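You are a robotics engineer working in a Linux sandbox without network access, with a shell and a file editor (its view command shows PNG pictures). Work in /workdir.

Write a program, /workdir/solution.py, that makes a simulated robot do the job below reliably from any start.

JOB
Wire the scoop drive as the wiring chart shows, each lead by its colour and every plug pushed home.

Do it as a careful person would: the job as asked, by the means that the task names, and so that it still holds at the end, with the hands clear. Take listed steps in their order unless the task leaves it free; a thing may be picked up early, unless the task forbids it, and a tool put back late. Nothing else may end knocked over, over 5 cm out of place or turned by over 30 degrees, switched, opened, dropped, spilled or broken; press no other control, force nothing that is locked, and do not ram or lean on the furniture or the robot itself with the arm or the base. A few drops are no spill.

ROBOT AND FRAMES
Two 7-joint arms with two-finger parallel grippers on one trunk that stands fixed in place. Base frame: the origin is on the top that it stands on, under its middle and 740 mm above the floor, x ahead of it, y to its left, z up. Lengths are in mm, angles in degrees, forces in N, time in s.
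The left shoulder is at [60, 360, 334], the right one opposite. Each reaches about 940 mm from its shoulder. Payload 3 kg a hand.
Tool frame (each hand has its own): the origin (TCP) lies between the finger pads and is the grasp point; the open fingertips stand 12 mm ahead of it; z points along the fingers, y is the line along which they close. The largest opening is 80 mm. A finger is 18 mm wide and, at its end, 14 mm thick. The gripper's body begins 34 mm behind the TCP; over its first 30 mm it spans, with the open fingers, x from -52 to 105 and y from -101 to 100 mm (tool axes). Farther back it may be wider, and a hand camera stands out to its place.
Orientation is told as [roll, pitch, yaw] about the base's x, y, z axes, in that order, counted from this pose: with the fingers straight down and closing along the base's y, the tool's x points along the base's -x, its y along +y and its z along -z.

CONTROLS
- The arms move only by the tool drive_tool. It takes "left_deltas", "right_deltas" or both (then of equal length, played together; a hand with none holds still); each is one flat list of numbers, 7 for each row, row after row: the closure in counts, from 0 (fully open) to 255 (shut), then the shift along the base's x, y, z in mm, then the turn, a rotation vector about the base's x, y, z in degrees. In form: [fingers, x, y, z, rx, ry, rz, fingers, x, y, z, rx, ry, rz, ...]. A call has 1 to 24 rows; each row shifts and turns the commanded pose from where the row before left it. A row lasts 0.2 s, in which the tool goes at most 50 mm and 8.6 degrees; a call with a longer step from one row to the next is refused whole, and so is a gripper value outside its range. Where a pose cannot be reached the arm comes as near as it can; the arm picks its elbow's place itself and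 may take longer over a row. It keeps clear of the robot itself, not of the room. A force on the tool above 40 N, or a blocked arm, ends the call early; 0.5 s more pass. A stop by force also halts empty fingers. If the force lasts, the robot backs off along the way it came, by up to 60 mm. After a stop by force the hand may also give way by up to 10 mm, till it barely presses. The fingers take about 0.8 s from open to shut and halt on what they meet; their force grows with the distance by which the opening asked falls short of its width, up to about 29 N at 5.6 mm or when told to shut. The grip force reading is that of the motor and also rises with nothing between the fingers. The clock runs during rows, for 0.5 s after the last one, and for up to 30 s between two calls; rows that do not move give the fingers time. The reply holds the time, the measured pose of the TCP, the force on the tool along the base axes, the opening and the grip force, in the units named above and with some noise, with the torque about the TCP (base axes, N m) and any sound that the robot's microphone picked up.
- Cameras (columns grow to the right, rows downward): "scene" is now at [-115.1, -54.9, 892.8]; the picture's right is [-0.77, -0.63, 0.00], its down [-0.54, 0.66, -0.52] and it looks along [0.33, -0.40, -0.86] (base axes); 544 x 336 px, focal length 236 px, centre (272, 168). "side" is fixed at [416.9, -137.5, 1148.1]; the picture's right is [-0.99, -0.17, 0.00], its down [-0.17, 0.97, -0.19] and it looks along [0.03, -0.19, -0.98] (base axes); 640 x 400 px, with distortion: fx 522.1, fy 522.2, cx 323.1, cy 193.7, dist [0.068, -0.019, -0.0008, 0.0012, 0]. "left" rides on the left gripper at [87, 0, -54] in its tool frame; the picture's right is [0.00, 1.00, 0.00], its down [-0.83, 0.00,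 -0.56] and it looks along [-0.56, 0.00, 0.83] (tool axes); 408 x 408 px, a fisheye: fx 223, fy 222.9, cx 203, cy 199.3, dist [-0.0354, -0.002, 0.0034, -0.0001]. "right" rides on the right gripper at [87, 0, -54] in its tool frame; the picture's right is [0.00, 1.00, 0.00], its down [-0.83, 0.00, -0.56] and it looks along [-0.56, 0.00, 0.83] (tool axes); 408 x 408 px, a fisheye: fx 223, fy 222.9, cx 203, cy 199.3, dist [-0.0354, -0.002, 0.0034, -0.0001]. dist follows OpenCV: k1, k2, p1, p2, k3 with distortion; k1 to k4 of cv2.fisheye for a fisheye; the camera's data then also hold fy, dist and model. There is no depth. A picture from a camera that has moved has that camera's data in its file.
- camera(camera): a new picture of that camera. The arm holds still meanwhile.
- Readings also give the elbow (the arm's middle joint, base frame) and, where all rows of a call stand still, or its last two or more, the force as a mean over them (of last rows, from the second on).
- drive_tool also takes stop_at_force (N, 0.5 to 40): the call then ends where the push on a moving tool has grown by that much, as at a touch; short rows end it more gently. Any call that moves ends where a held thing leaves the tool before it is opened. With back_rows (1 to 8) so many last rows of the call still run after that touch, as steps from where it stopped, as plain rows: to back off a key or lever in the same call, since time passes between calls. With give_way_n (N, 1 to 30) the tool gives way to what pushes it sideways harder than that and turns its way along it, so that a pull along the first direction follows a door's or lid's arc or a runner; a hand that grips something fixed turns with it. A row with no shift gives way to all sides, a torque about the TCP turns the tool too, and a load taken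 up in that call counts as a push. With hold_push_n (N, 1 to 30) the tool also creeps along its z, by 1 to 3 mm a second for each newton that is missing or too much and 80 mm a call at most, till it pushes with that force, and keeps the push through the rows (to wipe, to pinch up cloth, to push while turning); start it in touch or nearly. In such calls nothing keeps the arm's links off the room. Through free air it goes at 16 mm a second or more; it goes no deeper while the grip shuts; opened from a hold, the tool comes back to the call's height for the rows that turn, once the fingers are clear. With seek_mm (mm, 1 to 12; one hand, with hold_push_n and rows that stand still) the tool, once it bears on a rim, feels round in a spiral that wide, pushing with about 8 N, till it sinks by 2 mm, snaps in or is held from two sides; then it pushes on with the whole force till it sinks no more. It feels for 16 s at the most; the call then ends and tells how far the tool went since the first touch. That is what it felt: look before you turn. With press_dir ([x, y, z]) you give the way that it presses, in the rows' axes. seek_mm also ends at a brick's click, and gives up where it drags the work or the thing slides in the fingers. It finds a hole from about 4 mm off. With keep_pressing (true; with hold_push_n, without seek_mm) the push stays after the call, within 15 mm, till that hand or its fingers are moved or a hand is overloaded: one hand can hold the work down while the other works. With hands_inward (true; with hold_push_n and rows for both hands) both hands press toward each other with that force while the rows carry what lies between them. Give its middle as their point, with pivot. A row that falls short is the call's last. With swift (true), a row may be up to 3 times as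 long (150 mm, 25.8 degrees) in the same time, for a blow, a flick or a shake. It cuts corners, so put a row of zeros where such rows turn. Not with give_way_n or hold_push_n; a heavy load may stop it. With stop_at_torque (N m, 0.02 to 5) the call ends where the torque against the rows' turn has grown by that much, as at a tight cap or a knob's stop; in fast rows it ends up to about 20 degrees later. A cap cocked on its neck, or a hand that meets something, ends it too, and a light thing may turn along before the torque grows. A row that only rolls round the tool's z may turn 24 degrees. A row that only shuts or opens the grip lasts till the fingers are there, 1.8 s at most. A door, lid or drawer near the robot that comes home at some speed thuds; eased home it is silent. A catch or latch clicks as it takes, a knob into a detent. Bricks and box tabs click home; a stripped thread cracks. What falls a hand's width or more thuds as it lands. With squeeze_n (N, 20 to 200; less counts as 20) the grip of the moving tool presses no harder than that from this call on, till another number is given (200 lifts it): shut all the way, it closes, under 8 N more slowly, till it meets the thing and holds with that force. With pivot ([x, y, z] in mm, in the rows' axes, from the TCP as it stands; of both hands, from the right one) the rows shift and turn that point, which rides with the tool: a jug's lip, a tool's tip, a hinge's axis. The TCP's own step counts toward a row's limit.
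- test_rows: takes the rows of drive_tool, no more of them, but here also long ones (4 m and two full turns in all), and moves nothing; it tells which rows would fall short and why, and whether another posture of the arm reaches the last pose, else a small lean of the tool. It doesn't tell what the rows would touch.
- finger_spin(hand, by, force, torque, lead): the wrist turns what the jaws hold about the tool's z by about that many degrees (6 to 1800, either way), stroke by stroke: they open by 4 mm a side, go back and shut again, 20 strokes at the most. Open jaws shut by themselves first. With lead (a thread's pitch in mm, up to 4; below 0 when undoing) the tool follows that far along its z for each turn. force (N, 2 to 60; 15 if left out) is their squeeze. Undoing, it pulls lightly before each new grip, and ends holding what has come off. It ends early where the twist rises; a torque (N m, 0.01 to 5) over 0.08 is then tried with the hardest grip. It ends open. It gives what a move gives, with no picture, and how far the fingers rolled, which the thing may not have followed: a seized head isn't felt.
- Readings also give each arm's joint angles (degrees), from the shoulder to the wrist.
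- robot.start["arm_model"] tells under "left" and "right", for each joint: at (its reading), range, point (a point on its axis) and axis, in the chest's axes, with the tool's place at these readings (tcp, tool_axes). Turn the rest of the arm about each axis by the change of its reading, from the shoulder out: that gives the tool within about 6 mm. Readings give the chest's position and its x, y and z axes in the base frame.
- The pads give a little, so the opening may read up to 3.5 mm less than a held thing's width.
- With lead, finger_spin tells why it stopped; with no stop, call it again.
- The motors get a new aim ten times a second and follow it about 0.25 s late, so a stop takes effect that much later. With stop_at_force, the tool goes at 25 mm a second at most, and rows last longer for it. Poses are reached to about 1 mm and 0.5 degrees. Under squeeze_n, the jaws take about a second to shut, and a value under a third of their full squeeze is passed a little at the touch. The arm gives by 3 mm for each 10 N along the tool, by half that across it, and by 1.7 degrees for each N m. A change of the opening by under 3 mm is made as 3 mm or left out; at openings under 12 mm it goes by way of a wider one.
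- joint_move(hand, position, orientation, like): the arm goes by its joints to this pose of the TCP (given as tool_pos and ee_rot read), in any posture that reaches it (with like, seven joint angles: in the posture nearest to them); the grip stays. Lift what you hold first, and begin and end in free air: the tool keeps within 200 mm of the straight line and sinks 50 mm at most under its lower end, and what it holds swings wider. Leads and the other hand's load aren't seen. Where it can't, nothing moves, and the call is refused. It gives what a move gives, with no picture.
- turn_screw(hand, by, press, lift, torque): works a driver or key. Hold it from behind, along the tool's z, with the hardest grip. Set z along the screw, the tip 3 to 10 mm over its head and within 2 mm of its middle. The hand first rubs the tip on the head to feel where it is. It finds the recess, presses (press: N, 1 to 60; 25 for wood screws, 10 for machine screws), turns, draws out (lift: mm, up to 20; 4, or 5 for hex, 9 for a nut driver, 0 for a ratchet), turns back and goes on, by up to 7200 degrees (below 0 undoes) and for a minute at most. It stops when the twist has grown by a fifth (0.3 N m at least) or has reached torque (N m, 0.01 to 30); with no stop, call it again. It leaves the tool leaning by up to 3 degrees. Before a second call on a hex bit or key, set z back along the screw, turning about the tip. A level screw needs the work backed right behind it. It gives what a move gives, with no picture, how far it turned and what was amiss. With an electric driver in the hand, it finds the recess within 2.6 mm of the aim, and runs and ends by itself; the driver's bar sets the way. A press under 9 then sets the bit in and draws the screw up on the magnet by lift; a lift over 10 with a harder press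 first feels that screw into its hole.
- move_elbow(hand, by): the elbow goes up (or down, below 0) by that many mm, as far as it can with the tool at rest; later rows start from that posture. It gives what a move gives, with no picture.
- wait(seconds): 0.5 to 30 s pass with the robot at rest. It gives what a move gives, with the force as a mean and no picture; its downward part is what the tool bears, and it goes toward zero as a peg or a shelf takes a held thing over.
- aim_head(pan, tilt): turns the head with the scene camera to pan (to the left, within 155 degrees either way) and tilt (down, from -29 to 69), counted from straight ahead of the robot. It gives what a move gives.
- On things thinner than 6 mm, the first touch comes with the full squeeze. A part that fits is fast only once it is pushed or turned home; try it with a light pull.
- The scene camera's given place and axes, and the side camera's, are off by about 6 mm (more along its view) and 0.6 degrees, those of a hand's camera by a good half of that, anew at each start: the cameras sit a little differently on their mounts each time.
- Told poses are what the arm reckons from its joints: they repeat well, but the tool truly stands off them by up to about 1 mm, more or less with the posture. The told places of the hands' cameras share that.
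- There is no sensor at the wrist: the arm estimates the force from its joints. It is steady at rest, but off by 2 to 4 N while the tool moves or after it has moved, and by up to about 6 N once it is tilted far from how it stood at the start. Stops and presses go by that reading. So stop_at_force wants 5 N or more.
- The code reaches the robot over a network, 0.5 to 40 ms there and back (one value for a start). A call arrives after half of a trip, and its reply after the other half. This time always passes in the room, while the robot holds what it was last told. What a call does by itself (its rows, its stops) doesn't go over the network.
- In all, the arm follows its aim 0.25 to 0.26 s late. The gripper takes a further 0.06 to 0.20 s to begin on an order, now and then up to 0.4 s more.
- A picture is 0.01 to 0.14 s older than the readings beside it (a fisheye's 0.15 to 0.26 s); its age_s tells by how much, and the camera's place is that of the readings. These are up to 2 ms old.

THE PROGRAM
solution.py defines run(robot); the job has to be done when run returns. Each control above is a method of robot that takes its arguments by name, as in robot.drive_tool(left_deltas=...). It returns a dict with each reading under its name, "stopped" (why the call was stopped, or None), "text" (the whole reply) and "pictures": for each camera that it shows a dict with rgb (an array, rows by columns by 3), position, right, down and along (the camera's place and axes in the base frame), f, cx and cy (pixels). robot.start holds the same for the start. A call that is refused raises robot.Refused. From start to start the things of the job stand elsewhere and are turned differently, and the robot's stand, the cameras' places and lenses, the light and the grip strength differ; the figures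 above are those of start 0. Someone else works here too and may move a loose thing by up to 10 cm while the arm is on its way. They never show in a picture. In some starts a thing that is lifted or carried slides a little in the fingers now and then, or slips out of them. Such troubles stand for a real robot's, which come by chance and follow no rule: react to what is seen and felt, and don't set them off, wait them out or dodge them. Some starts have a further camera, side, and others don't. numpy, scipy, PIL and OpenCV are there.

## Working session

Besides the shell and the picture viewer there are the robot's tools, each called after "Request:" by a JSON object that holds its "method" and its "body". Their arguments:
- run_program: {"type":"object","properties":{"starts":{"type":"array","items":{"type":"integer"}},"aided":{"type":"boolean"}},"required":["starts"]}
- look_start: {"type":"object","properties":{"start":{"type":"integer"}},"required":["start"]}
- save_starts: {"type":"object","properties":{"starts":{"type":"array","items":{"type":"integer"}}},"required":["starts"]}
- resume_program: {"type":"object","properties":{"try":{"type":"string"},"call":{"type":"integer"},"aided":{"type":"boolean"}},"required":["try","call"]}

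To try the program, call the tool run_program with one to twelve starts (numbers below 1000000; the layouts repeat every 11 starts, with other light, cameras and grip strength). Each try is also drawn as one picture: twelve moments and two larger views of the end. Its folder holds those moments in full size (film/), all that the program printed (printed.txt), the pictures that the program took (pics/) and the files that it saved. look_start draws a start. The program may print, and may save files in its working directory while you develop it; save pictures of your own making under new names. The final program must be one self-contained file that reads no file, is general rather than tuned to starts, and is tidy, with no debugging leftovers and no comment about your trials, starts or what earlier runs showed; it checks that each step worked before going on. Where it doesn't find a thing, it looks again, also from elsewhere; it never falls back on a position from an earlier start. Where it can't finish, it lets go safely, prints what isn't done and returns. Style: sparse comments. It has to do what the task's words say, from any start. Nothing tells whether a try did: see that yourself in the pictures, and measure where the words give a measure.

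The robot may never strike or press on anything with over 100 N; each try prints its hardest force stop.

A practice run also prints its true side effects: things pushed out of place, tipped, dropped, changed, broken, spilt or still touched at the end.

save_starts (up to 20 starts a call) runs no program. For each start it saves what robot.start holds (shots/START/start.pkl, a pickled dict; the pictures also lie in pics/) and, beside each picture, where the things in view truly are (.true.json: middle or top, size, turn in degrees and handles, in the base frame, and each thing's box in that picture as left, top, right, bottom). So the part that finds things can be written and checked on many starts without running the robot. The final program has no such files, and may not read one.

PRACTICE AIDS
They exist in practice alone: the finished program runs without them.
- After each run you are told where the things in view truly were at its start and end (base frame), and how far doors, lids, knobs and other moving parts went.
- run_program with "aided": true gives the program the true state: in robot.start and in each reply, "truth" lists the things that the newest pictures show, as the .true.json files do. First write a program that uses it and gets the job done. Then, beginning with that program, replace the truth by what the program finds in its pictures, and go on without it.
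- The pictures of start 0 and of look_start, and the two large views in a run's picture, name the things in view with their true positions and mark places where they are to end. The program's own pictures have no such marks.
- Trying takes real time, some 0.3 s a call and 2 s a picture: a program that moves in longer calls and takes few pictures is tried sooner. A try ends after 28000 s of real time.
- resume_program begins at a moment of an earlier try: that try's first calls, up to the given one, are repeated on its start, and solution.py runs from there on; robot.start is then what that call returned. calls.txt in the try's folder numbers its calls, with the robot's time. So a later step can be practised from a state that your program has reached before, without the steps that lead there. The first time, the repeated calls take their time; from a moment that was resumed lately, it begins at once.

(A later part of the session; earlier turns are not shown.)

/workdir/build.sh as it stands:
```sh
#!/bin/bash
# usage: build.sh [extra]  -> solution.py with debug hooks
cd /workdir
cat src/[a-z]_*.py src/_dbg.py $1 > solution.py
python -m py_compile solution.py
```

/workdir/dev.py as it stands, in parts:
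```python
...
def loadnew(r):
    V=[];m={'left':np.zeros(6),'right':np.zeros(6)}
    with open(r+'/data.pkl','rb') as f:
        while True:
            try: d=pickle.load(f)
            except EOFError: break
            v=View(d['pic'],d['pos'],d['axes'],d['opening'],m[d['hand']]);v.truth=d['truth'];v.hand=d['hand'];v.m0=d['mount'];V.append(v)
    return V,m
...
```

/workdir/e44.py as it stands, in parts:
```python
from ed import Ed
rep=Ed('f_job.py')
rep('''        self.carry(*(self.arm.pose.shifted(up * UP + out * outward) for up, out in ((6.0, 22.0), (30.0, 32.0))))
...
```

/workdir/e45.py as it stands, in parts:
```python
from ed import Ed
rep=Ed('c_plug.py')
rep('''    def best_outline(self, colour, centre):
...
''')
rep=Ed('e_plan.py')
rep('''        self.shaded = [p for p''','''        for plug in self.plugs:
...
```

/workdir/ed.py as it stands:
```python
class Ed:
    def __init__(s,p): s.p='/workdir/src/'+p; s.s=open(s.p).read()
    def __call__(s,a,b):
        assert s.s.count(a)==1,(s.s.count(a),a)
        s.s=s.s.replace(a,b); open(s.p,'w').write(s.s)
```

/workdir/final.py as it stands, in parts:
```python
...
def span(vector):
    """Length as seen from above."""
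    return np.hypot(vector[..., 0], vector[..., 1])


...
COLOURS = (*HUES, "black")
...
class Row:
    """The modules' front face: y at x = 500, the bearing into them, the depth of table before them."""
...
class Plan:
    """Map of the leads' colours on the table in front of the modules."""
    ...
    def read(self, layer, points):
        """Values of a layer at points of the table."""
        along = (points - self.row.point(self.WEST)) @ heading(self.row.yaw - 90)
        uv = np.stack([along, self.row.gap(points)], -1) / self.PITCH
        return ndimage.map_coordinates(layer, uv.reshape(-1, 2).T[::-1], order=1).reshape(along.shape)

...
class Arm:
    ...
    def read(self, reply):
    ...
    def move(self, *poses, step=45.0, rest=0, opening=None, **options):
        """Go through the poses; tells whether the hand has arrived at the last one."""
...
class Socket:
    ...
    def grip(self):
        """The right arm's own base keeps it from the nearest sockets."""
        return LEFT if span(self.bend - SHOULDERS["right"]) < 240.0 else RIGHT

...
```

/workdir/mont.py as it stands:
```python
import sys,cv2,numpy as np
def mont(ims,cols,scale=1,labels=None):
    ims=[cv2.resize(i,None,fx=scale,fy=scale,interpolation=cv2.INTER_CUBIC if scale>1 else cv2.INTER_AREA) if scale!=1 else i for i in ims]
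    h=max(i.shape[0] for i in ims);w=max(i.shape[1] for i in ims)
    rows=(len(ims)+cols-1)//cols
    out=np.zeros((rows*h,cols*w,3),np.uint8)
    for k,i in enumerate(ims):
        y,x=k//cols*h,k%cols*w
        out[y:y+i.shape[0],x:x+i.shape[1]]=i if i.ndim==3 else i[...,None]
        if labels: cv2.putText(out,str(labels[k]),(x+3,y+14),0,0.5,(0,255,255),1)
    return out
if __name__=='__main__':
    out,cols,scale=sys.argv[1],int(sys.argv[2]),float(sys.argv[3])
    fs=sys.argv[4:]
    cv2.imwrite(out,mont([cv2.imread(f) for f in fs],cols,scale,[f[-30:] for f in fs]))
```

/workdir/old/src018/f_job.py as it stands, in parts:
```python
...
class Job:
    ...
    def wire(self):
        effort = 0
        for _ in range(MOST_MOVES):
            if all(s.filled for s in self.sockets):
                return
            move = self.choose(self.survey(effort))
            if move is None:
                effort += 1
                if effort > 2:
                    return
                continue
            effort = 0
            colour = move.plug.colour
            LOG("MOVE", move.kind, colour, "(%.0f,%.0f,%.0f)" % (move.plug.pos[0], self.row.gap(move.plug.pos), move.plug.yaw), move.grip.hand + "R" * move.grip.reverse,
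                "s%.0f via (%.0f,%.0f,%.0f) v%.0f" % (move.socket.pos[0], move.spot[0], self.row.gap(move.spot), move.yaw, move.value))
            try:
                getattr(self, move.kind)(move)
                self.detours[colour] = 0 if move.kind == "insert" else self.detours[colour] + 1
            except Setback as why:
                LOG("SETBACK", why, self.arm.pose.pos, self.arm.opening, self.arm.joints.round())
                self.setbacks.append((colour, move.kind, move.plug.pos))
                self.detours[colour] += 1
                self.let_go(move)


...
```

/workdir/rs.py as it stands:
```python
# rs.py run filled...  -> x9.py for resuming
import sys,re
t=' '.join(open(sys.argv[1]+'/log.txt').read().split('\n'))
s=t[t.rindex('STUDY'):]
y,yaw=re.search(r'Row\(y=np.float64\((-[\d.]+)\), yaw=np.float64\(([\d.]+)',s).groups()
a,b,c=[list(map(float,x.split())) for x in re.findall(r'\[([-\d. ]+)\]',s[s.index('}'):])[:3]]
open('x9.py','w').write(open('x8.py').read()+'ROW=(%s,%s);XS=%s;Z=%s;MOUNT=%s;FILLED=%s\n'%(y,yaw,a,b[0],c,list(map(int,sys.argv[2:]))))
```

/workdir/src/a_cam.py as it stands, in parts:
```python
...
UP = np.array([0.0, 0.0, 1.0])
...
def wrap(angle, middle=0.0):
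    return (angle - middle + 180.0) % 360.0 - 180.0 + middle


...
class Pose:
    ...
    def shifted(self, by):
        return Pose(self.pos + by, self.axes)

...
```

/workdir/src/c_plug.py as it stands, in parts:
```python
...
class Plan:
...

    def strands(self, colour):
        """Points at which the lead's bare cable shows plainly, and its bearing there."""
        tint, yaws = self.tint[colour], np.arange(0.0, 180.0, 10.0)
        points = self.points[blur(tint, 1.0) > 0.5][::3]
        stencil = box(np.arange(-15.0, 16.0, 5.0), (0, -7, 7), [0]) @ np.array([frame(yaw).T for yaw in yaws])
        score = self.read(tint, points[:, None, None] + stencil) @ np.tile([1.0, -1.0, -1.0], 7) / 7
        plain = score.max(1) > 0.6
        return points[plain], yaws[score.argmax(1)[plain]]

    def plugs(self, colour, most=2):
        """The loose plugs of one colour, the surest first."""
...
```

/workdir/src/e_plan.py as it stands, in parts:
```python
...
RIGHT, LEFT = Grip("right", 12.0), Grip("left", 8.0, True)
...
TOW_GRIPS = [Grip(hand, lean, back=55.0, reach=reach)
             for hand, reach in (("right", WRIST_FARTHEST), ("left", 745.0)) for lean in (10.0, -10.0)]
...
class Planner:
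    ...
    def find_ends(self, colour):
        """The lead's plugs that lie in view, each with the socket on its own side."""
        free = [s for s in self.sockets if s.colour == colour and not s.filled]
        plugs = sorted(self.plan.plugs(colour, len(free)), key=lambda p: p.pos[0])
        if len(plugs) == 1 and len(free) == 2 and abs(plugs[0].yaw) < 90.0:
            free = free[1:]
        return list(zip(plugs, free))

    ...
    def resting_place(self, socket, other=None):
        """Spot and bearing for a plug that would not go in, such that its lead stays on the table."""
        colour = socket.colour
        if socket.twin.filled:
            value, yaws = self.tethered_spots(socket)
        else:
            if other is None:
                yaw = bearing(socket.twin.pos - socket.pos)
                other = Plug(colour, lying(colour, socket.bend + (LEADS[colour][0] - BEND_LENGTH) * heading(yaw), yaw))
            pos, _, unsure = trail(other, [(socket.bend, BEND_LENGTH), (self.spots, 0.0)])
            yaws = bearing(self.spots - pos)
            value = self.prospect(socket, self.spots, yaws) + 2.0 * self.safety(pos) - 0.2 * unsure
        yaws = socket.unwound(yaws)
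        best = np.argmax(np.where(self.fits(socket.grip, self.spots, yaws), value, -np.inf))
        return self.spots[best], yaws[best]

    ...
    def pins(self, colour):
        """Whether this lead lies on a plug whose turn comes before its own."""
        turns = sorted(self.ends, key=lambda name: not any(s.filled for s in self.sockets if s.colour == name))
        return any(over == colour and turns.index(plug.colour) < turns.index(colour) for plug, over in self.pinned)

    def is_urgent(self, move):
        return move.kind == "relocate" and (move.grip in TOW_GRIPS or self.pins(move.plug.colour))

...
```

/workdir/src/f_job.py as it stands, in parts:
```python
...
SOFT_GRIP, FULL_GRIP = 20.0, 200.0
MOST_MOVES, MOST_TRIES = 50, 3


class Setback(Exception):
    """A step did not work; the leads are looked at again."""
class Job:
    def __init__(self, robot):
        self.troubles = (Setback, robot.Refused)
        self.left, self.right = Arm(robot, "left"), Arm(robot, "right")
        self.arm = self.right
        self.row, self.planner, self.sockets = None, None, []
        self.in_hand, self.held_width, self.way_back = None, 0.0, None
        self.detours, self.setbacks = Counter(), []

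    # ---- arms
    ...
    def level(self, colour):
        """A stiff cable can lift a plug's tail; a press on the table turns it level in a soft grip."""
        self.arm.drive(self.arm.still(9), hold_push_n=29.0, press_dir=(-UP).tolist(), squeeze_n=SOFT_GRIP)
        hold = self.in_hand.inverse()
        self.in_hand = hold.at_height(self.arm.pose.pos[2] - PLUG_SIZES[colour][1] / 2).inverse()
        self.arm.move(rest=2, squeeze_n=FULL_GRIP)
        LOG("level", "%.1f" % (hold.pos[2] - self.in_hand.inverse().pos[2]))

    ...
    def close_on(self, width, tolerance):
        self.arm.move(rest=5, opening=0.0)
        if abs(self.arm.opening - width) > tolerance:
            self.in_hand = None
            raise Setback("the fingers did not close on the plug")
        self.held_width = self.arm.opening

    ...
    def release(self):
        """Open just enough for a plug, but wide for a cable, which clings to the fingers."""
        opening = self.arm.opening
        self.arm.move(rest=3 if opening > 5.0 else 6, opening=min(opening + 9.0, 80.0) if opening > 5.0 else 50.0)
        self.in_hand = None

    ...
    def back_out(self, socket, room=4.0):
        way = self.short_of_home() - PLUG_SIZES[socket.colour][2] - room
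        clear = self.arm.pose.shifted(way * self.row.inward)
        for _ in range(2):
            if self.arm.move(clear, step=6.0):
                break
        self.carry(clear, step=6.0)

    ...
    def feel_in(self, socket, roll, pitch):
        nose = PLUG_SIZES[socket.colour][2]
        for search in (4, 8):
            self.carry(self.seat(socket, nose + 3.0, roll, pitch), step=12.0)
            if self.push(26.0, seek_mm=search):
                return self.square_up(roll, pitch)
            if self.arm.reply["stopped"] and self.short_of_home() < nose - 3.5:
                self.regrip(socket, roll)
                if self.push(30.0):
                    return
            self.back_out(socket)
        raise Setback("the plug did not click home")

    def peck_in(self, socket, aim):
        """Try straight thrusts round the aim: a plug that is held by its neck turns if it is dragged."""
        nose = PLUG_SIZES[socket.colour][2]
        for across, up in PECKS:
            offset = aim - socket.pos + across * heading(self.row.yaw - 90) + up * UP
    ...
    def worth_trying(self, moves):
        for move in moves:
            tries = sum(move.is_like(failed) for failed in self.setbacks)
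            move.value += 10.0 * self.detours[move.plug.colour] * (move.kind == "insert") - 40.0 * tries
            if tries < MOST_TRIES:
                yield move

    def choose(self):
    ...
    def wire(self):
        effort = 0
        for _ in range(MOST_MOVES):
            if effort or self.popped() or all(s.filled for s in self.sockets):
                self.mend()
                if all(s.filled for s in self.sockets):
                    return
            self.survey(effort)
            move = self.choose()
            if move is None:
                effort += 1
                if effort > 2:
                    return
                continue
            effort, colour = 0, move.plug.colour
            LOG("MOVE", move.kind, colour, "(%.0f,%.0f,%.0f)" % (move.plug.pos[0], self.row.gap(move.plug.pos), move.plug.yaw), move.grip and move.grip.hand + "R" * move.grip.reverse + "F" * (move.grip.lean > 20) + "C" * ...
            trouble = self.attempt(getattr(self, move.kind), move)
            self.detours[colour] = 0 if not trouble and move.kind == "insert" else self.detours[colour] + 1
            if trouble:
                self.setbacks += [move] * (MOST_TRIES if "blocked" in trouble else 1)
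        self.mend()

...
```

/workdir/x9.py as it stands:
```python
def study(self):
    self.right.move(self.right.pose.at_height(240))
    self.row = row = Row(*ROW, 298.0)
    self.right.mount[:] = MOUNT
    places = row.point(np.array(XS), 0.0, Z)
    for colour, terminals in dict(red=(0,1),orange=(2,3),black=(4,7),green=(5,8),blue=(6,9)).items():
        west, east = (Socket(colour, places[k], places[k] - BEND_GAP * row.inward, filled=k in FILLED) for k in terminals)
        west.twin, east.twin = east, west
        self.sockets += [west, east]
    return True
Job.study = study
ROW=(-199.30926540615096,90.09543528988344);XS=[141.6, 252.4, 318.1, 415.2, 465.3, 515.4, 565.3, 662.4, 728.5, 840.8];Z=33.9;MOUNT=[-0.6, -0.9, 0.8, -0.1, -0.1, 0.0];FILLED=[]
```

```bash
cd /workdir; for s in 154 157 158 159 160 161 163 164 172 183 188; do r=runs/043_start$s; echo "$s moves $(grep -c ^MOVE $r/log.txt) setbacks $(grep -c ^SETBACK $r/log.txt) leant $(grep -c 'leant\|hardest press' $r/log.txt) thud $(grep -c thud $r/log.txt) pop $(grep -c 'heard: pop' $r/log.txt)"; done; ./lg.sh runs/043_start158 runs/043_start160 runs/043_start161 runs/043_start164 | cut -c1-150
```

```text
154 moves 16 setbacks 1 leant 0 thud 0 pop 0
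157 moves 13 setbacks 0 leant 0 thud 0 pop 0
158 moves 22 setbacks 2 leant 0 thud 0 pop 0
159 moves 16 setbacks 0 leant 0 thud 0 pop 0
160 moves 21 setbacks 0 leant 0 thud 0 pop 0
161 moves 19 setbacks 0 leant 0 thud 0 pop 3
163 moves 13 setbacks 0 leant 0 thud 0 pop 0
164 moves 19 setbacks 2 leant 0 thud 0 pop 0
172 moves 16 setbacks 0 leant 0 thud 0 pop 0
183 moves 15 setbacks 0 leant 0 thud 0 pop 0
188 moves 19 setbacks 1 leant 0 thud 0 pop 0
== runs/043_start158
relocate green (463,171,171) s515 via (360,144,167) v-0 |c 0.69 L3.6
rake red (309,83,-4) s251 via (309,120,0) v-34
relocate red (301,124,-21) rightR s251 via (612,228,344) v-14 |c 0.62 L0.5
insert red (317,138,163) leftR s139 via (312,192,163) v43 -> (359,177,-6) |c 0.73 L4.1 |p5.4 NO |p1.2+
insert red (339,221,-17) leftR s251 via (339,221,-17) v22 |c 0.68 L7.6 |p4.0+
rake orange (450,80,-9) s415 via (450,120,0) v-31
relocate orange (438,123,-26) s415 via (876,204,-12) v-9 |c 0.72 L0.7
insert orange (573,132,169) s318 via (468,228,169) v38 -> (538,175,-5) |c 0.65 L0.3 |p2.9 NO |p-0.9+
insert orange (549,197,-27) s415 via (549,197,-27) v1 |c 0.75 L21.2 |p1.3+
rake black (524,65,-180) s465 via (524,156,0) v-28
relocate black (548,159,-146) rightR s465 via (456,144,191) v-8 |c 0.84 L6.2
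insert black (456,145,-168) s465 via (384,228,192) v8 -> (711,101,21) |c 0.83 L2.8 |p-0.1+
rake black (746,83,29) s662 via (746,120,0) v9
insert black (746,117,12) s662 via (746,117,12) v39 |c 0.90 L1.8 |p1.9+
insert green (718,232,-1) s728 via (720,168,-1) v39 -> (443,144,168) |c 0.75 L2.5 |p1.9+
insert green (435,163,180) s515 via (435,163,180) v29 |c 0.67 L2.8
SETBACK the plug slipped out [438.8 -313. 75.3] 0.0 [9. 10. -2. 151. 3. 31. -176.]
rake green (432,164,-175) s515 via (432,132,0) v9
insert green (437,128,168) s515 via (437,128,168) v47 |c 0.68 L4.2 |rim |p0.2+
insert blue (659,153,14) s840 via (659,153,14) v29 -> (477,194,172) |c 0.74 L1.5 |rim |p1.0+
insert blue (497,238,-173) s565 via (497,238,187) v29 |c 0.72 L2.0 |p7.8 NO
SETBACK the fingers did not close on the plug [564.9 -175.4 41.2] 0.0 [10. 29. 10. 129. 35. 20. -105.]
relocate blue (551,39,119) rightC s565 via (492,144,162) v-22 |c 0.94 L8.6
insert blue (493,146,163) s565 via (493,146,163) v50 |c 0.72 L0.4 |rim |p-0.7+
INSPECT False [1:0 1:0 1:3 1:1 1:1 1:-1 1:0 1:0 1:0 1:0]
END [] t=809 
== runs/043_start160
relocate green (493,158,179) s516 via (408,156,180) v4 |c 0.68 L5.9
relocate red (493,209,6) s252 via (684,192,6) v-32 |c 0.71 L4.5
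rake red (375,224,-172) s141 via (375,192,0) v9
relocate green (409,156,179) s516 via (360,132,176) v-2 |c 0.69 L7.2
insert red (372,190,172) leftR s141 via (300,204,172) v32 -> (363,167,-3) |c 0.71 L12.5 |p-0.1+
rake red (345,207,-14) s252 via (346,180,0) v-1
insert red (348,177,-1) leftR s252 via (348,177,-1) v-4 |c 0.61 L31.4 |p3.5+
rake orange (451,32,15) s415 via (451,120,0) v-38
relocate orange (456,123,-15) s415 via (864,240,-12) v-10 |c 0.76 L3.6
relocate orange (865,240,-14) s415 via (828,120,2) v-35 |c 0.76 L0.8
relocate orange (832,119,12) s415 via (876,240,-17) v-13 |c 0.76 L0.2
relocate orange (877,241,-19) s415 via (876,204,-14) v-37 |c 0.76 L1.3
relocate orange (878,205,-12) s415 via (828,120,2) v-36 |c 0.75 L0.7
insert black (563,115,-171) s465 via (372,240,189) v-26 -> (703,122,13) |c 0.82 L13.4 |p1.5+
insert black (716,93,44) s662 via (716,93,44) v27 |c 0.89 L3.8 |p2.0+
insert green (735,159,-2) s728 via (768,192,-2) v46 -> (443,138,166) |c 0.79 L2.6 |p2.3+
insert green (435,149,174) s516 via (435,149,174) v26 |c 0.69 L5.0 |p1.6+ |p1.2 NO
insert blue (756,268,-9) s841 via (756,268,-9) v29 -> (476,184,169) |c 0.81 L2.5 |p1.7+
insert blue (487,213,-174) s565 via (487,213,186) v23 |c 0.74 L6.6 |p1.2+
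insert orange (511,134,-177) s318 via (348,240,183) v85 -> (542,158,0) |c 0.71 L2.5 |rim |p1.1+
insert orange (527,204,-18) s415 via (527,204,-18) v30 |c 0.78 L0.5 |p3.4+
INSPECT False [1:1 1:0 1:2 1:0 1:0 1:0 1:0 1:-1 1:-1 1:0]
END [] t=809 
== runs/043_start161
relocate black (444,110,178) s465 via (408,192,189) v7 |c 0.83 L2.4
relocate red (510,267,-4) s252 via (624,120,16) v-27 |c 0.74 L14.9
insert red (322,207,-163) leftR s141 via (322,207,196) v40 -> (367,140,6) |c 0.69 L0.6 |p0.8+
insert red (370,180,0) leftR s252 via (370,180,0) v24 |c 0.68 L6.1 |p-0.7+
rake green (472,37,178) s515 via (472,120,0) v-62
relocate orange (477,144,-18) rightC s415 via (864,204,-12) v-35 |c 0.94 L26.2
insert orange (561,174,179) s318 via (492,120,167) v14 -> (543,149,3) |c 0.61 L18.7 |p3.9 NO |p-0.6+
insert orange (509,232,-25) s415 via (509,232,-25) v29 |c 0.74 L1.9 |p-1.2+
insert black (768,133,16) s662 via (768,133,16) v39 -> (422,193,-174) |c 0.92 L1.5 |p-0.9+
insert black (411,199,174) s465 via (411,199,174) v29 |c 0.89 L2.0 |p-0.7+
relocate green (560,141,-126) rightRC s515 via (516,144,196) v-40 |c 0.86 L16.8 |rim
insert green (517,145,-164) s515 via (516,120,193) v-0 -> (794,56,37) |c 0.71 L2.5 |rim |p2.8 NO |p-0.6+
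INSPECT True [1:-1 1:0 1:1 1:0 0:-100 1:1 1:0 0:-100 0:-100 0:-100]
RESEAT black 662.0 1.1000000000000156 |p-1.0 NO |p-0.7+
INSPECT False [1:-1 1:0 1:3 1:0 0:-100 1:0 1:0 0:-100 0:-100 0:-100]
relocate black (510,36,111) rightC s465 via (408,144,171) v-47 |c 0.58 L12.1
INSPECT True [1:0 1:0 1:2 1:0 0:-100 1:0 0:-100 0:-100 0:-100 0:-100]
rake green (750,101,8) s728 via (750,132,0) v1
insert green (752,133,-4) s728 via (816,120,3) v32 -> (458,139,168) |c 0.77 L4.8 |p-1.0+
insert black (424,133,158) s465 via (424,133,158) v38 |c 0.85 L3.0 |rim |p-0.3+
insert green (456,180,165) s515 via (456,180,165) v29 |c 0.73 L1.3 |p0.2+
insert blue (722,266,-4) s840 via (780,120,13) v27 -> (479,199,173) |c 0.78 L3.6 |p-0.2+
insert blue (490,220,-174) s565 via (490,220,186) v29 |c 0.75 L1.2 |p-0.7+
INSPECT False [1:0 1:0 1:2 1:0 1:0 1:0 1:0 1:0 1:0 1:0]
END [] t=806 
== runs/043_start164
rake red (299,61,-5) s251 via (299,120,0) v-52
relocate red (298,123,-18) rightR s251 via (768,180,350) v-29 |c 0.47 L15.1
rake red (456,161,-169) s139 via (457,120,0) v-8
insert red (459,124,-173) leftR s139 via (300,132,174) v46 -> (365,139,7) |c 0.63 L11.1 |p5.7 NO |p0.6+
relocate orange (515,137,-25) s415 via (792,216,-14) v-7 |c 0.76 L8.2
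insert red (365,157,-3) leftR s251 via (365,157,-3) v-6 |c 0.56 L25.9
SETBACK something is in the fingers way [360.7 -307.4 27.4] 21.2 [65. 55. 2. 81. -13. 42. -109.]
insert red (366,158,-3) leftR s251 via (366,158,-3) v-34 |c 0.61 L24.7
SETBACK something is in the fingers way [360.5 -305.8 23. ] 21.3 [65. 55. 2. 82. -14. 40. -108.]
relocate red (365,157,-1) rightR s251 via (336,180,349) v-53 |c 0.59 L23.0
insert red (339,180,-3) leftR s251 via (339,180,-3) v58 |c 0.70 L3.1 |p2.6+
rake black (408,79,173) s465 via (409,120,0) v-23
insert orange (493,129,162) s317 via (372,204,162) v35 -> (536,181,-7) |c 0.66 L4.5 |p-0.1+
insert orange (518,216,-24) s415 via (518,216,-24) v12 |c 0.72 L14.3 |p2.4+
insert black (409,123,-170) s465 via (408,240,190) v7 -> (735,112,20) |c 0.88 L4.4 |rim |p1.1+
rake black (754,100,20) s662 via (754,120,0) v11
insert black (754,119,7) s662 via (754,119,7) v39 |c 0.91 L2.0 |p2.0+
insert green (716,145,4) s728 via (720,132,4) v27 -> (443,141,167) |c 0.76 L3.7 |p2.5+
insert green (437,166,179) s515 via (437,166,179) v28 |c 0.70 L3.6 |p1.4+
insert blue (791,264,-6) s840 via (840,120,11) v29 -> (479,199,173) |c 0.79 L1.3 |p1.5+
insert blue (486,212,-178) s565 via (486,212,182) v27 |c 0.71 L4.2 |p0.8+
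INSPECT False [1:-1 1:0 1:2 1:0 1:0 1:0 1:0 1:-1 1:0 1:0]
END [] t=793 
```

```bash
cd /workdir; python - <<'E'
import glob,re,numpy as np,collections
R=collections.defaultdict(list)
for f in glob.glob('runs/0[34]*/log.txt'):
    t=open(f).read()
    m=re.search(r'Row\(y=(?:np.float64\()?(-[\d.]+)',t)
    if not m: continue
    y=float(m[1])
    for l in t.split('\n'):
        if l.startswith('MOVE insert'): col=l.split()[2]
        if 'seek_mm' in l and l[:5] in('left ','right') and 'seek_mm\': 4' in l:
            p=[float(x) for x in re.findall(r'\[([-\d. ]+)\]',l.split('}')[1])[0].split()]
            R[(l[:1],col,round(p[0]/25)*25)].append((round(p[2],1),round(y-p[1],1),'snap' in l))
for k in sorted(R,key=lambda k:k[2]):
    v=sorted(R[k]); print(k,len(v),' '.join('%s/%s%s'%(a,b,'+' if c else 'N') for a,b,c in v[:9]))
E
grep -n "top\|70\|80" src/b_row.py | head
```

```text
('l', 'red', 150) 54 41.4/16.3+ 41.6/16.5+ 42.3/21.4N 42.6/19.2+ 43.4/17.3+ 43.7/19.1+ 44.1/14.3+ 44.2/17.4+ 44.4/17.4+
('l', 'red', 200) 9 44.1/13.9+ 44.2/14.9+ 44.6/17.6+ 45.2/15.2+ 45.3/19.1+ 45.4/17.4+ 45.4/17.7+ 45.8/18.1+ 47.5/20.9N
('l', 'red', 250) 52 39.3/19.7+ 41.9/19.9+ 42.1/19.4+ 43.7/17.9+ 43.7/18.1+ 43.8/15.6+ 43.8/18.2+ 43.9/18.7+ 44.2/24.5N
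('r', 'red', 300) 11 42.8/19.0+ 43.3/18.0+ 45.6/21.5+ 46.9/17.8N 46.9/19.1N 46.9/19.6+ 47.0/19.7N 47.6/16.4+ 48.0/18.1+
('r', 'orange', 325) 51 41.4/18.1+ 41.6/16.2+ 41.7/19.5+ 41.9/19.8N 42.2/17.7+ 42.3/18.5+ 42.3/20.3N 42.4/16.4+ 42.5/19.3N
('r', 'blue', 325) 1 43.0/20.3+
('r', 'orange', 375) 8 42.2/18.6+ 42.6/19.0+ 42.8/18.4+ 43.2/17.2+ 43.2/17.9+ 43.4/20.2+ 44.1/18.7+ 45.9/19.1+
('r', 'orange', 425) 53 39.7/13.0+ 42.4/17.6+ 42.4/19.2+ 42.5/18.5+ 42.7/15.7+ 42.8/18.2+ 43.0/19.7+ 43.2/17.9+ 43.3/19.9+
('r', 'black', 475) 51 43.4/17.9+ 43.7/19.6+ 43.8/17.2+ 44.1/16.3+ 45.2/17.4+ 45.3/16.9+ 45.3/20.6+ 45.5/17.2+ 45.5/18.2+
('r', 'orange', 475) 8 43.2/19.5+ 44.9/19.4+ 45.2/13.4+ 45.3/17.5+ 45.9/19.4+ 45.9/20.3+ 45.9/20.7+ 46.2/17.4+
('r', 'green', 525) 52 43.8/17.3+ 43.9/16.6+ 44.0/19.2+ 45.4/19.6+ 46.0/17.7+ 46.1/17.6+ 46.2/17.1+ 46.2/17.7+ 46.2/18.3+
('r', 'black', 525) 8 42.9/16.7+ 45.7/16.6+ 45.7/17.5+ 45.9/16.2+ 46.0/17.6+ 46.2/17.1+ 46.5/16.4+ 46.5/18.6+
('r', 'blue', 575) 52 36.8/23.9N 38.9/24.2N 41.6/17.3+ 41.8/15.8+ 41.8/16.7+ 41.9/17.6+ 41.9/18.0+ 42.0/18.0+ 42.2/16.6+
('r', 'green', 575) 8 43.5/16.7+ 43.5/17.2+ 44.0/16.7+ 44.3/19.0+ 46.6/16.4+ 46.9/17.7+ 46.9/18.9+ 47.5/17.6+
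('r', 'blue', 625) 16 41.2/17.2+ 42.1/16.1+ 42.2/17.9+ 42.7/18.1+ 42.9/18.7+ 42.9/22.5N 43.2/16.9+ 44.1/16.8+ 44.7/17.8+
('r', 'black', 650) 45 42.2/19.2+ 42.2/19.2+ 42.8/18.2+ 43.0/18.8+ 43.0/19.3+ 43.1/18.7+ 43.7/19.0+ 44.2/15.6+ 44.3/19.1+
('r', 'green', 650) 1 43.3/15.5+
('r', 'black', 675) 6 43.1/17.0+ 43.4/22.6N 43.6/16.9+ 44.5/19.0+ 44.8/17.0+ 45.7/17.3+
('r', 'black', 700) 8 42.3/16.1+ 42.9/19.3+ 43.3/16.8+ 43.6/19.5+ 43.8/15.9+ 43.8/18.3+ 45.6/18.5+ 45.7/17.9+
('r', 'green', 725) 51 43.2/17.7+ 43.4/18.7+ 44.3/17.5+ 44.3/19.7+ 44.6/16.9+ 45.0/17.2+ 45.4/16.9+ 45.5/17.3+ 45.5/19.1+
('r', 'blue', 725) 1 43.1/16.0+
('r', 'green', 775) 8 44.5/17.5+ 45.6/19.1+ 46.4/17.4+ 46.7/17.4+ 47.1/16.9+ 47.3/18.1+ 48.1/15.1+ 48.2/20.0+
('r', 'blue', 850) 53 41.1/17.7+ 41.4/18.8+ 41.4/19.2+ 41.5/18.4+ 41.9/16.3+ 42.2/15.4+ 42.2/16.7+ 42.4/17.7+ 42.7/17.4+
64:    rough = max((Row(y) for y in np.arange(-280.0, -60.0, 4.0)), key=agreement)
107:    xs, zs = np.arange(40.0, 980.0), np.arange(4.0, 62.0)
163:            spans = [s for s in spans if 3 <= s.stop - s.start <= 14]
166:                spacing = np.diff([s.start + s.stop for s in stems])
168:                    order = tuple(ink_colour(line[max(s.start - 3, 0):s.stop + 3].sum(0)) for s in stems)
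```

```bash
cd /workdir; for s in 154 158; do n=$(grep -n "did not close" runs/043_start$s/log.txt | head -1 | cut -d: -f1); sed -n "$((n-22)),${n}p" runs/043_start$s/log.txt | grep -v "^look\|^test\|^   " | sed "s/'press_dir': \[[^]]*\]//" | cut -c1-200; echo; done
```

```text
MOVE insert blue (492,224,-176) right s566 via (492,224,184) v30 None
right 17 {} [ 496.2 -373.9  109.4] [0.1, -11.7, -175.8] 33.9 [1.2, -0.7, -0.2] [  -6.   10.    4.  141.   -3.   40. -183.] None t=554 
CLOSE [-1.9  2.2  0. ] -1 0.76 lit 0.8 
right 2 {} [ 494.  -371.6   37.8] [-0.1, -12.1, -176.2] 24.1 [0.2, -1.4, -1.1] [  -6.   22.    4.  140.   -5.   30. -181.] None t=555 
right 1 {'stop_at_force': 12} [ 493.5 -371.7   15.8] [-0.1, -12.1, -176.2] 24.1 [0.5, -0.2, -1.8] [  -6.   25.    4.  139.   -6.   28. -181.] None t=557 
right 5 {} [ 493.5 -371.7   15.8] [-0.1, -12.1, -176.5] 15.4 [0.6, 0.4, -1.5] [  -6.   25.    4.  139.   -6.   28. -180.] None t=558 
right 7 {'hold_push_n': 21.0, } [ 494.5 -371.6   15.6] [-0.1, -12.1, -176.5] 15.4 [-5.3, 2.3, 22.1] [  -6.   26.    4.  139.   -6.   28. -180.] None t=560 
level 0.0
free
right 4 {} [ 493.2 -371.8   36.7] [-0.1, -12.1, -176.5] 15.4 [-0.7, -0.6, -1.2] [  -6.   22.    4.  140.   -5.   30. -181.] None t=562 
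right 3 {} [ 495.9 -373.8   75.4] [-0.1, -11.9, -175.7] 15.4 [-0.3, -0.7, -2.1] [  -7.   16.    5.  141.   -5.   35. -182.] None t=563 
right 12 {} [ 565.1 -246.5   75.1] [0.2, -12.3, 90.2] 15.0 [0.5, -1.4, -1.7] [   8.   22.    3.  134.   27.   25. -103.] None t=566 
right 7 {} [ 565.7 -195.4   40.8] [0.0, -13.2, 89.8] 15.0 [-0.2, -2.2, -1.9] [  11.   28.    7.  130.   29.   20. -100.] None t=568 
angles (0.0, 1.5)
right 2 {} [ 565.4 -183.6   40.9] [-0.2, -13.6, 90.3] 15.0 [-0.1, -2.1, -1.3] [  11.   29.    8.  130.   29.   20. -100.] None t=569 
right 10 {'hold_push_n': 26.0, , 'seek_mm': 4} [ 564.8 -173.9   36.8] [0.7, -11.8, 89.5] 15.0 [1.2, -2.8, -2.7] [ 14.  30.   6. 129.  26.  20. -95.] stopped in row 10 (right hand): it sank and bears a
PUSH 26.0 4 7.5 t=578 the right tool went since the first touch: [-0.9, 4.1, -3.1] | stopped in row 10 (right hand): it sank a
right 4 {} [ 564.8 -173.9   36.8] [0.7, -11.8, 89.5] 19.9 [0.8, -1.8, -2.4] [ 14.  30.   6. 129.  26.  20. -95.] None t=580 
right 1 {} [ 565.8 -175.3   40.6] [-0.1, -16.7, 90.1] 19.9 [0.3, -1.8, -1.9] [   7.   30.   12.  129.   32.   19. -103.] None t=580 
right 5 {} [ 565.9 -175.3   40.6] [-0.1, -16.7, 90.1] 0.0 [0.2, -1.8, -2.1] [   7.   30.   12.  129.   32.   19. -103.] None t=582 
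SETBACK the fingers did not close on the plug [ 565.9 -175.3   40.6] 0.0 [   7.   30.   12.  129.   32.   19. -103.]

MOVE insert blue (497,238,-173) right s565 via (497,238,187) v29 None
right 17 {} [ 500.5 -387.3  110.4] [0.0, -12.0, -173.3] 33.9 [2.6, 0.2, 2.2] [  -3.   11.   -0.  140.   -3.   40. -187.] None t=713 
CLOSE [-0.9  0.5  0. ] 0 0.72 lit 2.0 
right 2 {} [ 499.2 -386.9   40. ] [0.1, -12.0, -173.3] 24.0 [0.5, 1.5, 0.9] [  -3.   22.   -0.  139.   -4.   31. -186.] None t=714 
right 1 {'stop_at_force': 12} [ 499.1 -386.6   17.9] [0.0, -12.0, -173.3] 24.0 [0.2, 0.0, 1.4] [  -3.   25.   -0.  138.   -4.   28. -186.] None t=715 
right 5 {} [ 499.1 -386.6   18.1] [0.0, -12.0, -173.3] 15.2 [0.4, 0.0, 1.5] [  -3.   25.   -0.  138.   -4.   28. -186.] None t=717 
right 7 {'hold_push_n': 21.0, } [ 499.7 -386.6   17.7] [0.2, -12.0, -173.4] 15.2 [-4.9, 0.3, 20.5] [  -3.   26.   -0.  138.   -4.   28. -186.] None t=719 
level 0.4
free
right 4 {} [ 498.7 -386.8   41.5] [0.0, -12.0, -173.3] 15.2 [0.8, 1.8, -0.4] [  -4.   22.    0.  139.   -4.   31. -186.] None t=720 
right 3 {} [ 500.6 -386.9   74.7] [0.0, -12.0, -173.3] 15.2 [-2.1, -0.2, 1.7] [  -4.   16.    1.  140.   -4.   36. -186.] None t=722 
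right 12 {} [ 566.2 -247.    74.4] [0.0, -12.2, 90.0] 15.0 [0.5, -0.8, -0.7] [  11.   22.    1.  133.   29.   25. -104.] None t=725 
right 6 {} [ 564.7 -195.5   43.9] [-0.1, -13.6, 90.1] 14.9 [1.8, -0.9, 1.6] [  13.   28.    5.  130.   32.   21. -102.] None t=726 
angles (0.0, 1.5)
right 2 {} [ 564.9 -182.1   43.8] [0.2, -13.1, 90.1] 14.9 [-2.5, 1.6, 1.7] [  15.   28.    4.  130.   31.   21. -100.] None t=727 
right 10 {'hold_push_n': 26.0, , 'seek_mm': 4} [ 564.5 -173.9   38.9] [0.6, -11.5, 89.0] 14.9 [3.0, -1.6, 0.8] [ 17.  29.   3. 129.  28.  21. -95.] stopped in row 10 (right hand): it sank and bears ag
PUSH 26.0 4 7.8 t=738 the right tool went since the first touch: [-0.2, 4.2, -5.0] | stopped in row 10 (right hand): it sank a
right 4 {} [ 564.8 -173.4   38.8] [0.6, -11.5, 89.0] 19.8 [-0.1, -0.4, 1.8] [ 17.  29.   3. 129.  28.  21. -95.] None t=740 
right 1 {} [ 565.3 -175.7   41.4] [-0.2, -16.8, 90.1] 19.8 [1.1, 1.3, -0.2] [  10.   29.   10.  129.   35.   20. -105.] None t=740 
right 5 {} [ 564.9 -175.4   41.2] [-0.1, -16.8, 90.1] 0.0 [-0.2, 1.6, 0.4] [  10.   29.   10.  129.   35.   20. -105.] None t=742 
SETBACK the fingers did not close on the plug [ 564.9 -175.4   41.2] 0.0 [  10.   29.   10.  129.   35.   20. -105.]
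```

```bash
cd /workdir; python - <<'E'
from ed import Ed
rep=Ed('f_job.py')
rep('''        self.arm.move(rest=2, squeeze_n=FULL_GRIP)
''','''        self.arm.move(self.arm.pose, self.arm.pose, self.arm.pose.shifted(12.0 * UP), squeeze_n=FULL_GRIP)
''')
rep('''                    return
            self.back_out(socket)
        raise Setback("the plug did not click home")

    def peck_in''','''                    return
            self.back_out(socket)
        if socket.grip is LEFT and not socket.twin.filled:
            self.release()  # carried back, the lead would bow out over the table's edge
        raise Setback("the plug did not click home")

    def peck_in''')
rep=Ed('c_plug.py')
rep('''    def strands(self, colour):''','''    def overhangs(self, colour):
        """Whether the lead of that colour shows at the table's very edge."""
        return self.tint[colour][-6:-3].min(0).max() > 0.6

    def strands(self, colour):''')
rep=Ed('e_plan.py')
rep('''        if len(plugs) == 1 and len(free) == 2 and abs(plugs[0].yaw) < 90.0:
            free = free[1:]
        return list(zip(plugs, free))''','''        if len(plugs) == 1 and len(free) == 2:
            return [(plugs[0], s) for s, yaw in zip(free, (180.0, 0.0)) if abs(wrap(plugs[0].yaw - yaw)) < 125.0]
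        return list(zip(plugs, free))''')
rep('''- 0.2 * unsure
        yaws = socket''','''- 0.5 * unsure
        yaws = socket''')
rep('''        return move.kind == "relocate" and (move.grip in TOW_GRIPS or self.pins(move.plug.colour))''','''        colour = move.plug.colour
        return move.kind == "relocate" and (move.grip in TOW_GRIPS or self.pins(colour) or self.plan.overhangs(colour))''')
E
./build.sh; cat rp.py; cat dev.py | head -40; grep -n "def wrap" -A4 src/a_cam.py
```

```text
# replay the planner on the surveys of finished runs: which chosen picks would now count as hemmed, and what followed them
from dev import *
import sys,re
from multiprocessing import Pool
def one(r):
    out=[]
    V=loadnew(r)[0]
    log=open(r+'/log.txt').read().split('\n')
    y=float(re.search(r'Row\(y=(?:np.float64\()?(-[\d.]+)',' '.join(log))[1])
    row=Row(y,90.,298.)
    M=[n for n,l in enumerate(log) if l.startswith('MOVE')]
    for k,j in enumerate(M):
        m=re.match(r'MOVE (\w+) (\w+) \((-?\d+),(-?\d+),(-?\d+)\) (\w+)',log[j]);x,g,yaw=map(float,m.group(3,4,5))
        if m[1]=='rake': continue
        seg=log[j:(M+[len(log)])[k+1]]
        looks=[int(l.split()[1]) for l in log[:j] if l.startswith('look')][-2:]
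        S=[V[n] for n in looks]
        for v in S: v.mount=v.m0
        P=Plan(S,row)
        plug=Plug(m[2],lying(m[2],row.point(x,g),yaw));back=55.*m[6].endswith('C')
        beside = (6.0 if back else PLUG_SIZES[plug.colour][0] / 2) + np.arange(3.0, 22.0, 3.0)
        fp = plug.pose.place(box(np.arange(-10.0, 9.0, 3.0) - back, [*beside, *-beside], [0]))
        a=P.read(P.obstacles[m[2]],fp).max()
        if P.read(P.litter[m[2]],fp).max()<.04: b=a
        else:
            for c in COLOURS:
                if c!=m[2]:
                    for p in P.plugs(c): P.add_nose(p)
            b=P.read(P.obstacles[m[2]],fp).max()
        sb=[s[8:40] for s in seg if s.startswith('SETBACK')]
        if b>.8 or a>.3 or any('way' in s or 'close' in s for s in sb): out.append('%s %d %s %.1f %.1f %s'%(r[5:],k,log[j][5:50],a,b,sb))
    return out
if __name__=='__main__':
    for o in Pool(6).imap(one,sys.argv[1:]):
        for l in o: print(l)
import glob,pickle,numpy as np,cv2
from mont import mont
np.set_printoptions(precision=2,suppress=True,linewidth=170)
for f in sorted(glob.glob('/workdir/src/[a-z]_*.py')): exec(compile(open(f).read(),f,'exec'))
RUNS=['runs/009_start11','runs/009_start1','runs/007_start2']+[f'runs/009_start{i}' for i in range(3,11)]
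def loadrun(r):
    D=pickle.load(open(r+'/data.pkl','rb'));m={'left':np.zeros(6),'right':np.zeros(6)};V={}
    for d in D:
        v=View(d['pic'],d['pos'],turn('xyz',d['rot'])@TOOL_DOWN,d['opening'],m[d['hand']]);v.truth=d['truth']
        V.setdefault(d['hand'][0]+':'+d['tag'],[]).append(v)
    return V,m
def bgr(v): return np.ascontiguousarray(v.rgb[...,::-1]).astype(np.uint8)
def LOG(*a): pass
def loadnew(r):
    V=[];m={'left':np.zeros(6),'right':np.zeros(6)}
    with open(r+'/data.pkl','rb') as f:
        while True:
            try: d=pickle.load(f)
            except EOFError: break
            v=View(d['pic'],d['pos'],d['axes'],d['opening'],m[d['hand']]);v.truth=d['truth'];v.hand=d['hand'];v.m0=d['mount'];V.append(v)
    return V,m
def draw(v,plug,k=3,half=35):
    c=v.project(plug.pos).round().astype(int)
    im=cv2.resize(cv2.getRectSubPix(bgr(v),(2*half+1,)*2,tuple(map(float,c))),None,fx=k,fy=k,interpolation=cv2.INTER_CUBIC)
    for p in v.project(plug.pose.place(np.vstack([outline(v,plug.colour,plug.pose)[0],[[16,0,0],[19,0,0]]]))):
        cv2.circle(im,tuple(np.round(((p-c+half+.5)*k-.5)*8).astype(int)),6,(255,0,255),-1,cv2.LINE_AA,3)
    return np.ascontiguousarray(im[::-1,::-1])
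def truepose(t):
    c=t['name'].split()[0];yaw=t['yaw']+90
    p=np.array(t['centre'])+heading(yaw)*(12-PLUG_SIZES[c][2])/2
    return c,p,yaw
def planpic(P,plugs=()):
    t=P.tint;im=np.dstack([t['blue']+t['black'],t['green']+t['black']+.55*t['orange'],t['red']+t['orange']+t['black']]).clip(0,1)*215+40*P.seen[...,None]
    im=im.astype(np.uint8).copy()
    for p in plugs:
        q=[np.array([(x-P.row.point(P.WEST))@heading(P.row.yaw-90),P.row.gap(x)])/P.PITCH for x in (p.pos,p.pose.place([35,0,0]))]
        cv2.arrowedLine(im,*[tuple(np.round(u).astype(int)) for u in q],(255,0,255),1)
    return im
36:def wrap(angle, middle=0.0):
37-    return (angle - middle + 180.0) % 360.0 - 180.0 + middle
38-
39-
40-def frame(yaw, pitch=0.0, roll=0.0):
```

```bash
cd /workdir; cat > oh.py <<'E'
from dev import *
import sys,re
from multiprocessing import Pool
def one(r):
    out=[]
    V=loadnew(r)[0]
    log=open(r+'/log.txt').read().split('\n')
    m=re.search(r'Row\(y=(?:np.float64\()?(-[\d.]+)\), yaw=np.float64\(([\d.]+)',' '.join(log))
    d=float(re.search(r'DEPTH ([\d.]+)',' '.join(log))[1])
    row=Row(float(m[1]),float(m[2]),d)
    M=[n for n,l in enumerate(log) if l.startswith('MOVE')]
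    for k,j in enumerate(M):
        looks=[int(l.split()[1]) for l in log[:j] if l.startswith('look')][-2:]
        S=[V[n] for n in looks]
        for v in S: v.mount=v.m0
        P=Plan(S,row)
        o={c:round(float(P.tint[c][-6:-3].min(0).max()),2) for c in COLOURS}
        o={c:v for c,v in o.items() if v>.35}
        if o: out.append('%s %d %s'%(r[5:],k,o))
    return out
if __name__=='__main__':
    for o in Pool(2).imap(one,sys.argv[1:]):
        for l in o: print(l)
E
time python oh.py runs/04[23]_* | cut -c1-100 | head -70
```

```text
042_start146 0 {'black': 0.36}
042_start146 4 {'black': 0.61}
042_start146 7 {'black': 0.61}
042_start146 8 {'black': 0.54}
042_start146 9 {'black': 0.78}
042_start146 12 {'black': 0.81}
042_start146 14 {'black': 0.73}
042_start148 0 {'black': 0.51}
042_start148 3 {'black': 0.42}
042_start148 6 {'black': 0.76}
042_start148 7 {'black': 0.47}
042_start148 8 {'black': 0.86}
042_start148 9 {'black': 0.83}
042_start148 10 {'black': 0.8}
042_start148 12 {'black': 0.47}
042_start148 13 {'black': 0.57}
042_start148 14 {'black': 0.57}
042_start149 4 {'black': 0.44}
042_start149 6 {'black': 0.44}
042_start149 11 {'black': 0.4}
042_start149 17 {'black': 0.55}
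042_start149 18 {'black': 0.38}
042_start153 0 {'black': 0.68}
042_start153 6 {'black': 0.49}
042_start153 10 {'black': 0.42}
042_start153 11 {'black': 0.41}
043_start156 3 {'red': 0.99, 'blue': 1.0}
043_start156 4 {'red': 0.97, 'blue': 1.0}
043_start156 5 {'red': 0.97, 'blue': 1.0}
043_start156 6 {'red': 0.99, 'blue': 1.0}
043_start156 7 {'red': 0.97, 'blue': 1.0}
043_start156 8 {'red': 0.97, 'blue': 1.0}
043_start156 9 {'red': 0.97, 'blue': 1.0}
043_start156 10 {'red': 0.97, 'blue': 1.0}
043_start156 11 {'red': 0.97, 'blue': 1.0}
043_start156 12 {'red': 0.98, 'blue': 1.0}
043_start156 13 {'red': 0.97, 'blue': 1.0}
043_start156 14 {'blue': 1.0}
043_start156 22 {'blue': 0.94}
043_start159 0 {'black': 0.78}
043_start159 2 {'black': 0.53}
043_start159 3 {'black': 0.45}
043_start159 7 {'black': 0.46}
043_start159 8 {'black': 0.69}
043_start160 12 {'black': 0.36}
real	1m10.449s
user	2m4.404s
sys	0m7.067s
```

```bash
cd /workdir; sed -i 's/\[-6:-3\]/[-9:-5]/' oh.py src/c_plug.py; sed -i 's/\.min(0)\.max() > 0.6$/.min(0).max() > 0.8/' src/c_plug.py; grep -n "def overhangs" -A3 src/c_plug.py; python oh.py runs/042_start14[689] runs/042_start153 runs/043_start15[69] runs/040_start12[3-7] | cut -c1-100 | head -40
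```

```text
189:    def overhangs(self, colour):
190-        """Whether the lead of that colour shows at the table's very edge."""
191-        return self.tint[colour][-9:-5].min(0).max() > 0.8
192-
043_start156 3 {'red': 0.97, 'blue': 1.0}
043_start156 4 {'red': 0.98, 'blue': 1.0}
043_start156 5 {'red': 0.98, 'blue': 1.0}
043_start156 6 {'red': 0.98, 'blue': 1.0}
043_start156 7 {'red': 0.97, 'blue': 1.0}
043_start156 8 {'red': 0.98, 'blue': 1.0}
043_start156 9 {'red': 0.97, 'blue': 1.0}
043_start156 10 {'red': 0.98, 'blue': 1.0}
043_start156 11 {'red': 0.98, 'blue': 1.0}
043_start156 12 {'red': 0.97, 'blue': 1.0}
043_start156 13 {'red': 0.98, 'blue': 1.0}
043_start156 14 {'blue': 1.0}
043_start156 22 {'blue': 0.95}multiprocessing.pool.RemoteTraceback: 
"""
Traceback (most recent call last):
  File "/workdir/oh.py", line 9, in one
    d=float(re.search(r'DEPTH ([\d.]+)',' '.join(log))[1])
            ~~~~~~~~~~~~~~~~~~~~~~~~~~~~~~~~~~~~~~~~~~^^^
TypeError: 'NoneType' object is not subscriptable
"""

The above exception was the direct cause of the following exception:

Traceback (most recent call last):
  File "/workdir/oh.py", line 22, in <module>
    for o in Pool(2).imap(one,sys.argv[1:]):
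             ~~~~~~~~~~~~^^^^^^^^^^^^^^^^^^
TypeError: 'NoneType' object is not subscriptable
```

```bash
cd /workdir; python - <<'E'
from ed import Ed
rep=Ed('f_job.py')
rep('''MOST_MOVES, MOST_TRIES = 50, 3
''','''MOST_MOVES, MOST_TRIES = 50, 3
MISGRIP = "the fingers did not close on the plug"
''')
rep('''            raise Setback("the fingers did not close on the plug")
''','''            raise Setback(MISGRIP)
''')
rep('''        self.detours, self.setbacks = Counter(), []
''','''        self.detours, self.setbacks, self.misgripped = Counter(), [], None
''')
rep('''- 40.0 * tries
''','''- 40.0 * tries
            if self.misgripped and move.grip and move.grip.back and span(move.plug.pos - self.misgripped.pos) < 20.0:
                move.value += 120.0  # a plug that lies on its side rolls back as it hangs from its cable
''')
rep('''            if trouble:
                self.setbacks +=''','''            self.misgripped = move.plug if trouble == MISGRIP and not move.grip.back else None
            if trouble:
                self.setbacks +=''')
E
python rs.py runs/043_start156; ./build.sh x9.py; grep " 21[0-9]\." runs/043_start156/calls.txt
```

```text
106 210.6 s joint_move
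107 214.9 s drive_tool
108 214.9 s camera
109 216.5 s joint_move
110 218.8 s drive_tool
111 218.8 s camera
```

Request:
{"method": "resume_program", "body": {"try": "043_start156", "call": 107}}

```text
start 156: the program ran to its end; ended at 991 s after 414 calls; force stops 0; side effects: none; picture: runs/048_start156/film.png
truly, at the start (base frame, mm): red lead middle [285.0, -449.0, 4.0]; red plug middle [129.0, -461.0, 7.0], turned 92.0 degrees; red plug middle [443.0, -456.0, 7.0], turned -94.0 degrees; orange lead middle [300.0, -263.0, 3.0]; orange plug middle [144.0, -273.0, 7.0], turned 94.0 degrees; orange plug middle [456.0, -250.0, 7.0], turned -85.0 degrees; black lead middle [672.0, -296.0, 7.0]; black plug middle [493.0, -269.0, 6.0], turned 72.0 degrees; black plug middle [849.0, -274.0, 7.0], turned -76.0 degrees; green lead middle [578.0, -329.0, 5.0]; green plug middle [395.0, -336.0, 6.0], turned 86.0 degrees; green plug middle [762.0, -310.0, 6.0], turned -87.0 degrees; blue lead middle [532.0, -448.0, 3.0]; blue plug middle [305.0, -464.0, 7.0], turned 93.0 degrees; blue plug middle [760.0, -438.0, 7.0], turned -86.0 degrees; wiring chart middle [490.0, -16.0, 140.0], turned 0.0 degrees
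truly, at the end (base frame, mm): red lead middle [211.0, -295.0, 23.0]; red plug middle [141.0, -214.0, 34.0], turned 2.0 degrees; red plug middle [252.0, -214.0, 34.0], turned 0.0 degrees; orange lead middle [357.0, -298.0, 27.0]; orange plug middle [318.0, -215.0, 35.0], turned 0.0 degrees; orange plug middle [415.0, -214.0, 34.0], turned 0.0 degrees; black lead middle [569.0, -299.0, 18.0]; black plug middle [465.0, -213.0, 34.0], turned 0.0 degrees; black plug middle [662.0, -213.0, 34.0], turned 0.0 degrees; green lead middle [613.0, -298.0, 18.0]; green plug middle [515.0, -214.0, 34.0], turned 0.0 degrees; green plug middle [728.0, -214.0, 34.0], turned 0.0 degrees; blue lead middle [707.0, -313.0, 17.0]; blue plug middle [565.0, -212.0, 34.0], turned 0.0 degrees; blue plug middle [840.0, -212.0, 34.0], turned 0.0 degrees; wiring chart middle [490.0, -16.0, 140.0], turned 0.0 degrees
truly, parts that move: stapler arm turns from 0 (shut) to 9 (open) degrees: -0 at the start, -0 to -0 on the way, -0 at the end
```

```bash
cd /workdir; ./lg.sh runs/048_start156 | cut -c1-170
```

```text
== runs/048_start156
relocate red (398,250,16) s251 via (659,216,-19) v-39 |c 0.69 L15.4
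relocate red (663,218,-14) s251 via (875,204,-9) v-33 |c 0.70 L1.9
relocate red (602,110,-177) s138 via (312,144,176) v-29 |c 0.65 L23.6
insert red (313,144,-178) leftR s138 via (312,120,169) v52 -> (363,144,5) |c 0.74 L3.4
ANGLES [20, 0] |p2.9+
rake red (295,210,16) s251 via (294,180,0) v10
insert red (294,175,36) leftR s251 via (294,175,36) v39
SETBACK the arm fell short [293.3 -356. 147.1] 31.1 [43. 71. 63. 59. -65. 86. -34.]
rake red (294,175,36) s251 via (293,144,0) v10
insert red (292,141,54) leftR s251 via (292,141,54) v59 |c 0.65 L2.4 |p3.5+
rake orange (451,51,-6) s415 via (450,120,0) v-55
relocate orange (451,125,-17) s415 via (875,216,-12) v-15 |c 0.73 L16.8
relocate orange (876,216,-10) s415 via (851,192,-5) v-13 |c 0.72 L1.6
insert orange (540,173,171) s317 via (504,120,168) v29 -> (542,145,4) |c 0.63 L20.0 |p2.5+
insert orange (506,235,-29) s415 via (506,235,-29) v16 |c 0.77 L11.3 |p2.8+
relocate black (543,155,-139) rightR s465 via (504,144,190) v-14 |c 0.83 L3.4
insert black (505,145,-167) s465 via (383,180,192) v-3 -> (726,104,21) |c 0.85 L3.3 |p2.4+
rake black (734,89,30) s663 via (734,120,0) v10
insert black (742,115,6) s663 via (742,115,6) v40 |c 0.90 L0.7 |p6.0 NO |p2.3+
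insert green (698,114,17) s729 via (698,114,17) v26 -> (444,156,171) |c 0.74 L4.8 |p2.5+
insert green (423,160,-174) s515 via (423,160,186) v27 |c 0.71 L3.7 |p0.4+
insert blue (759,238,4) s840 via (768,120,17) v24 -> (483,218,177) |c 0.77 L2.8 |p1.1+
insert blue (495,240,-171) s565 via (495,240,189) v30 |c 0.73 L0.9 |p1.2+
INSPECT False [1:1 1:1 1:1 1:1 1:0 1:-1 1:0 1:-1 1:0 1:-2]
END [] t=991 
```

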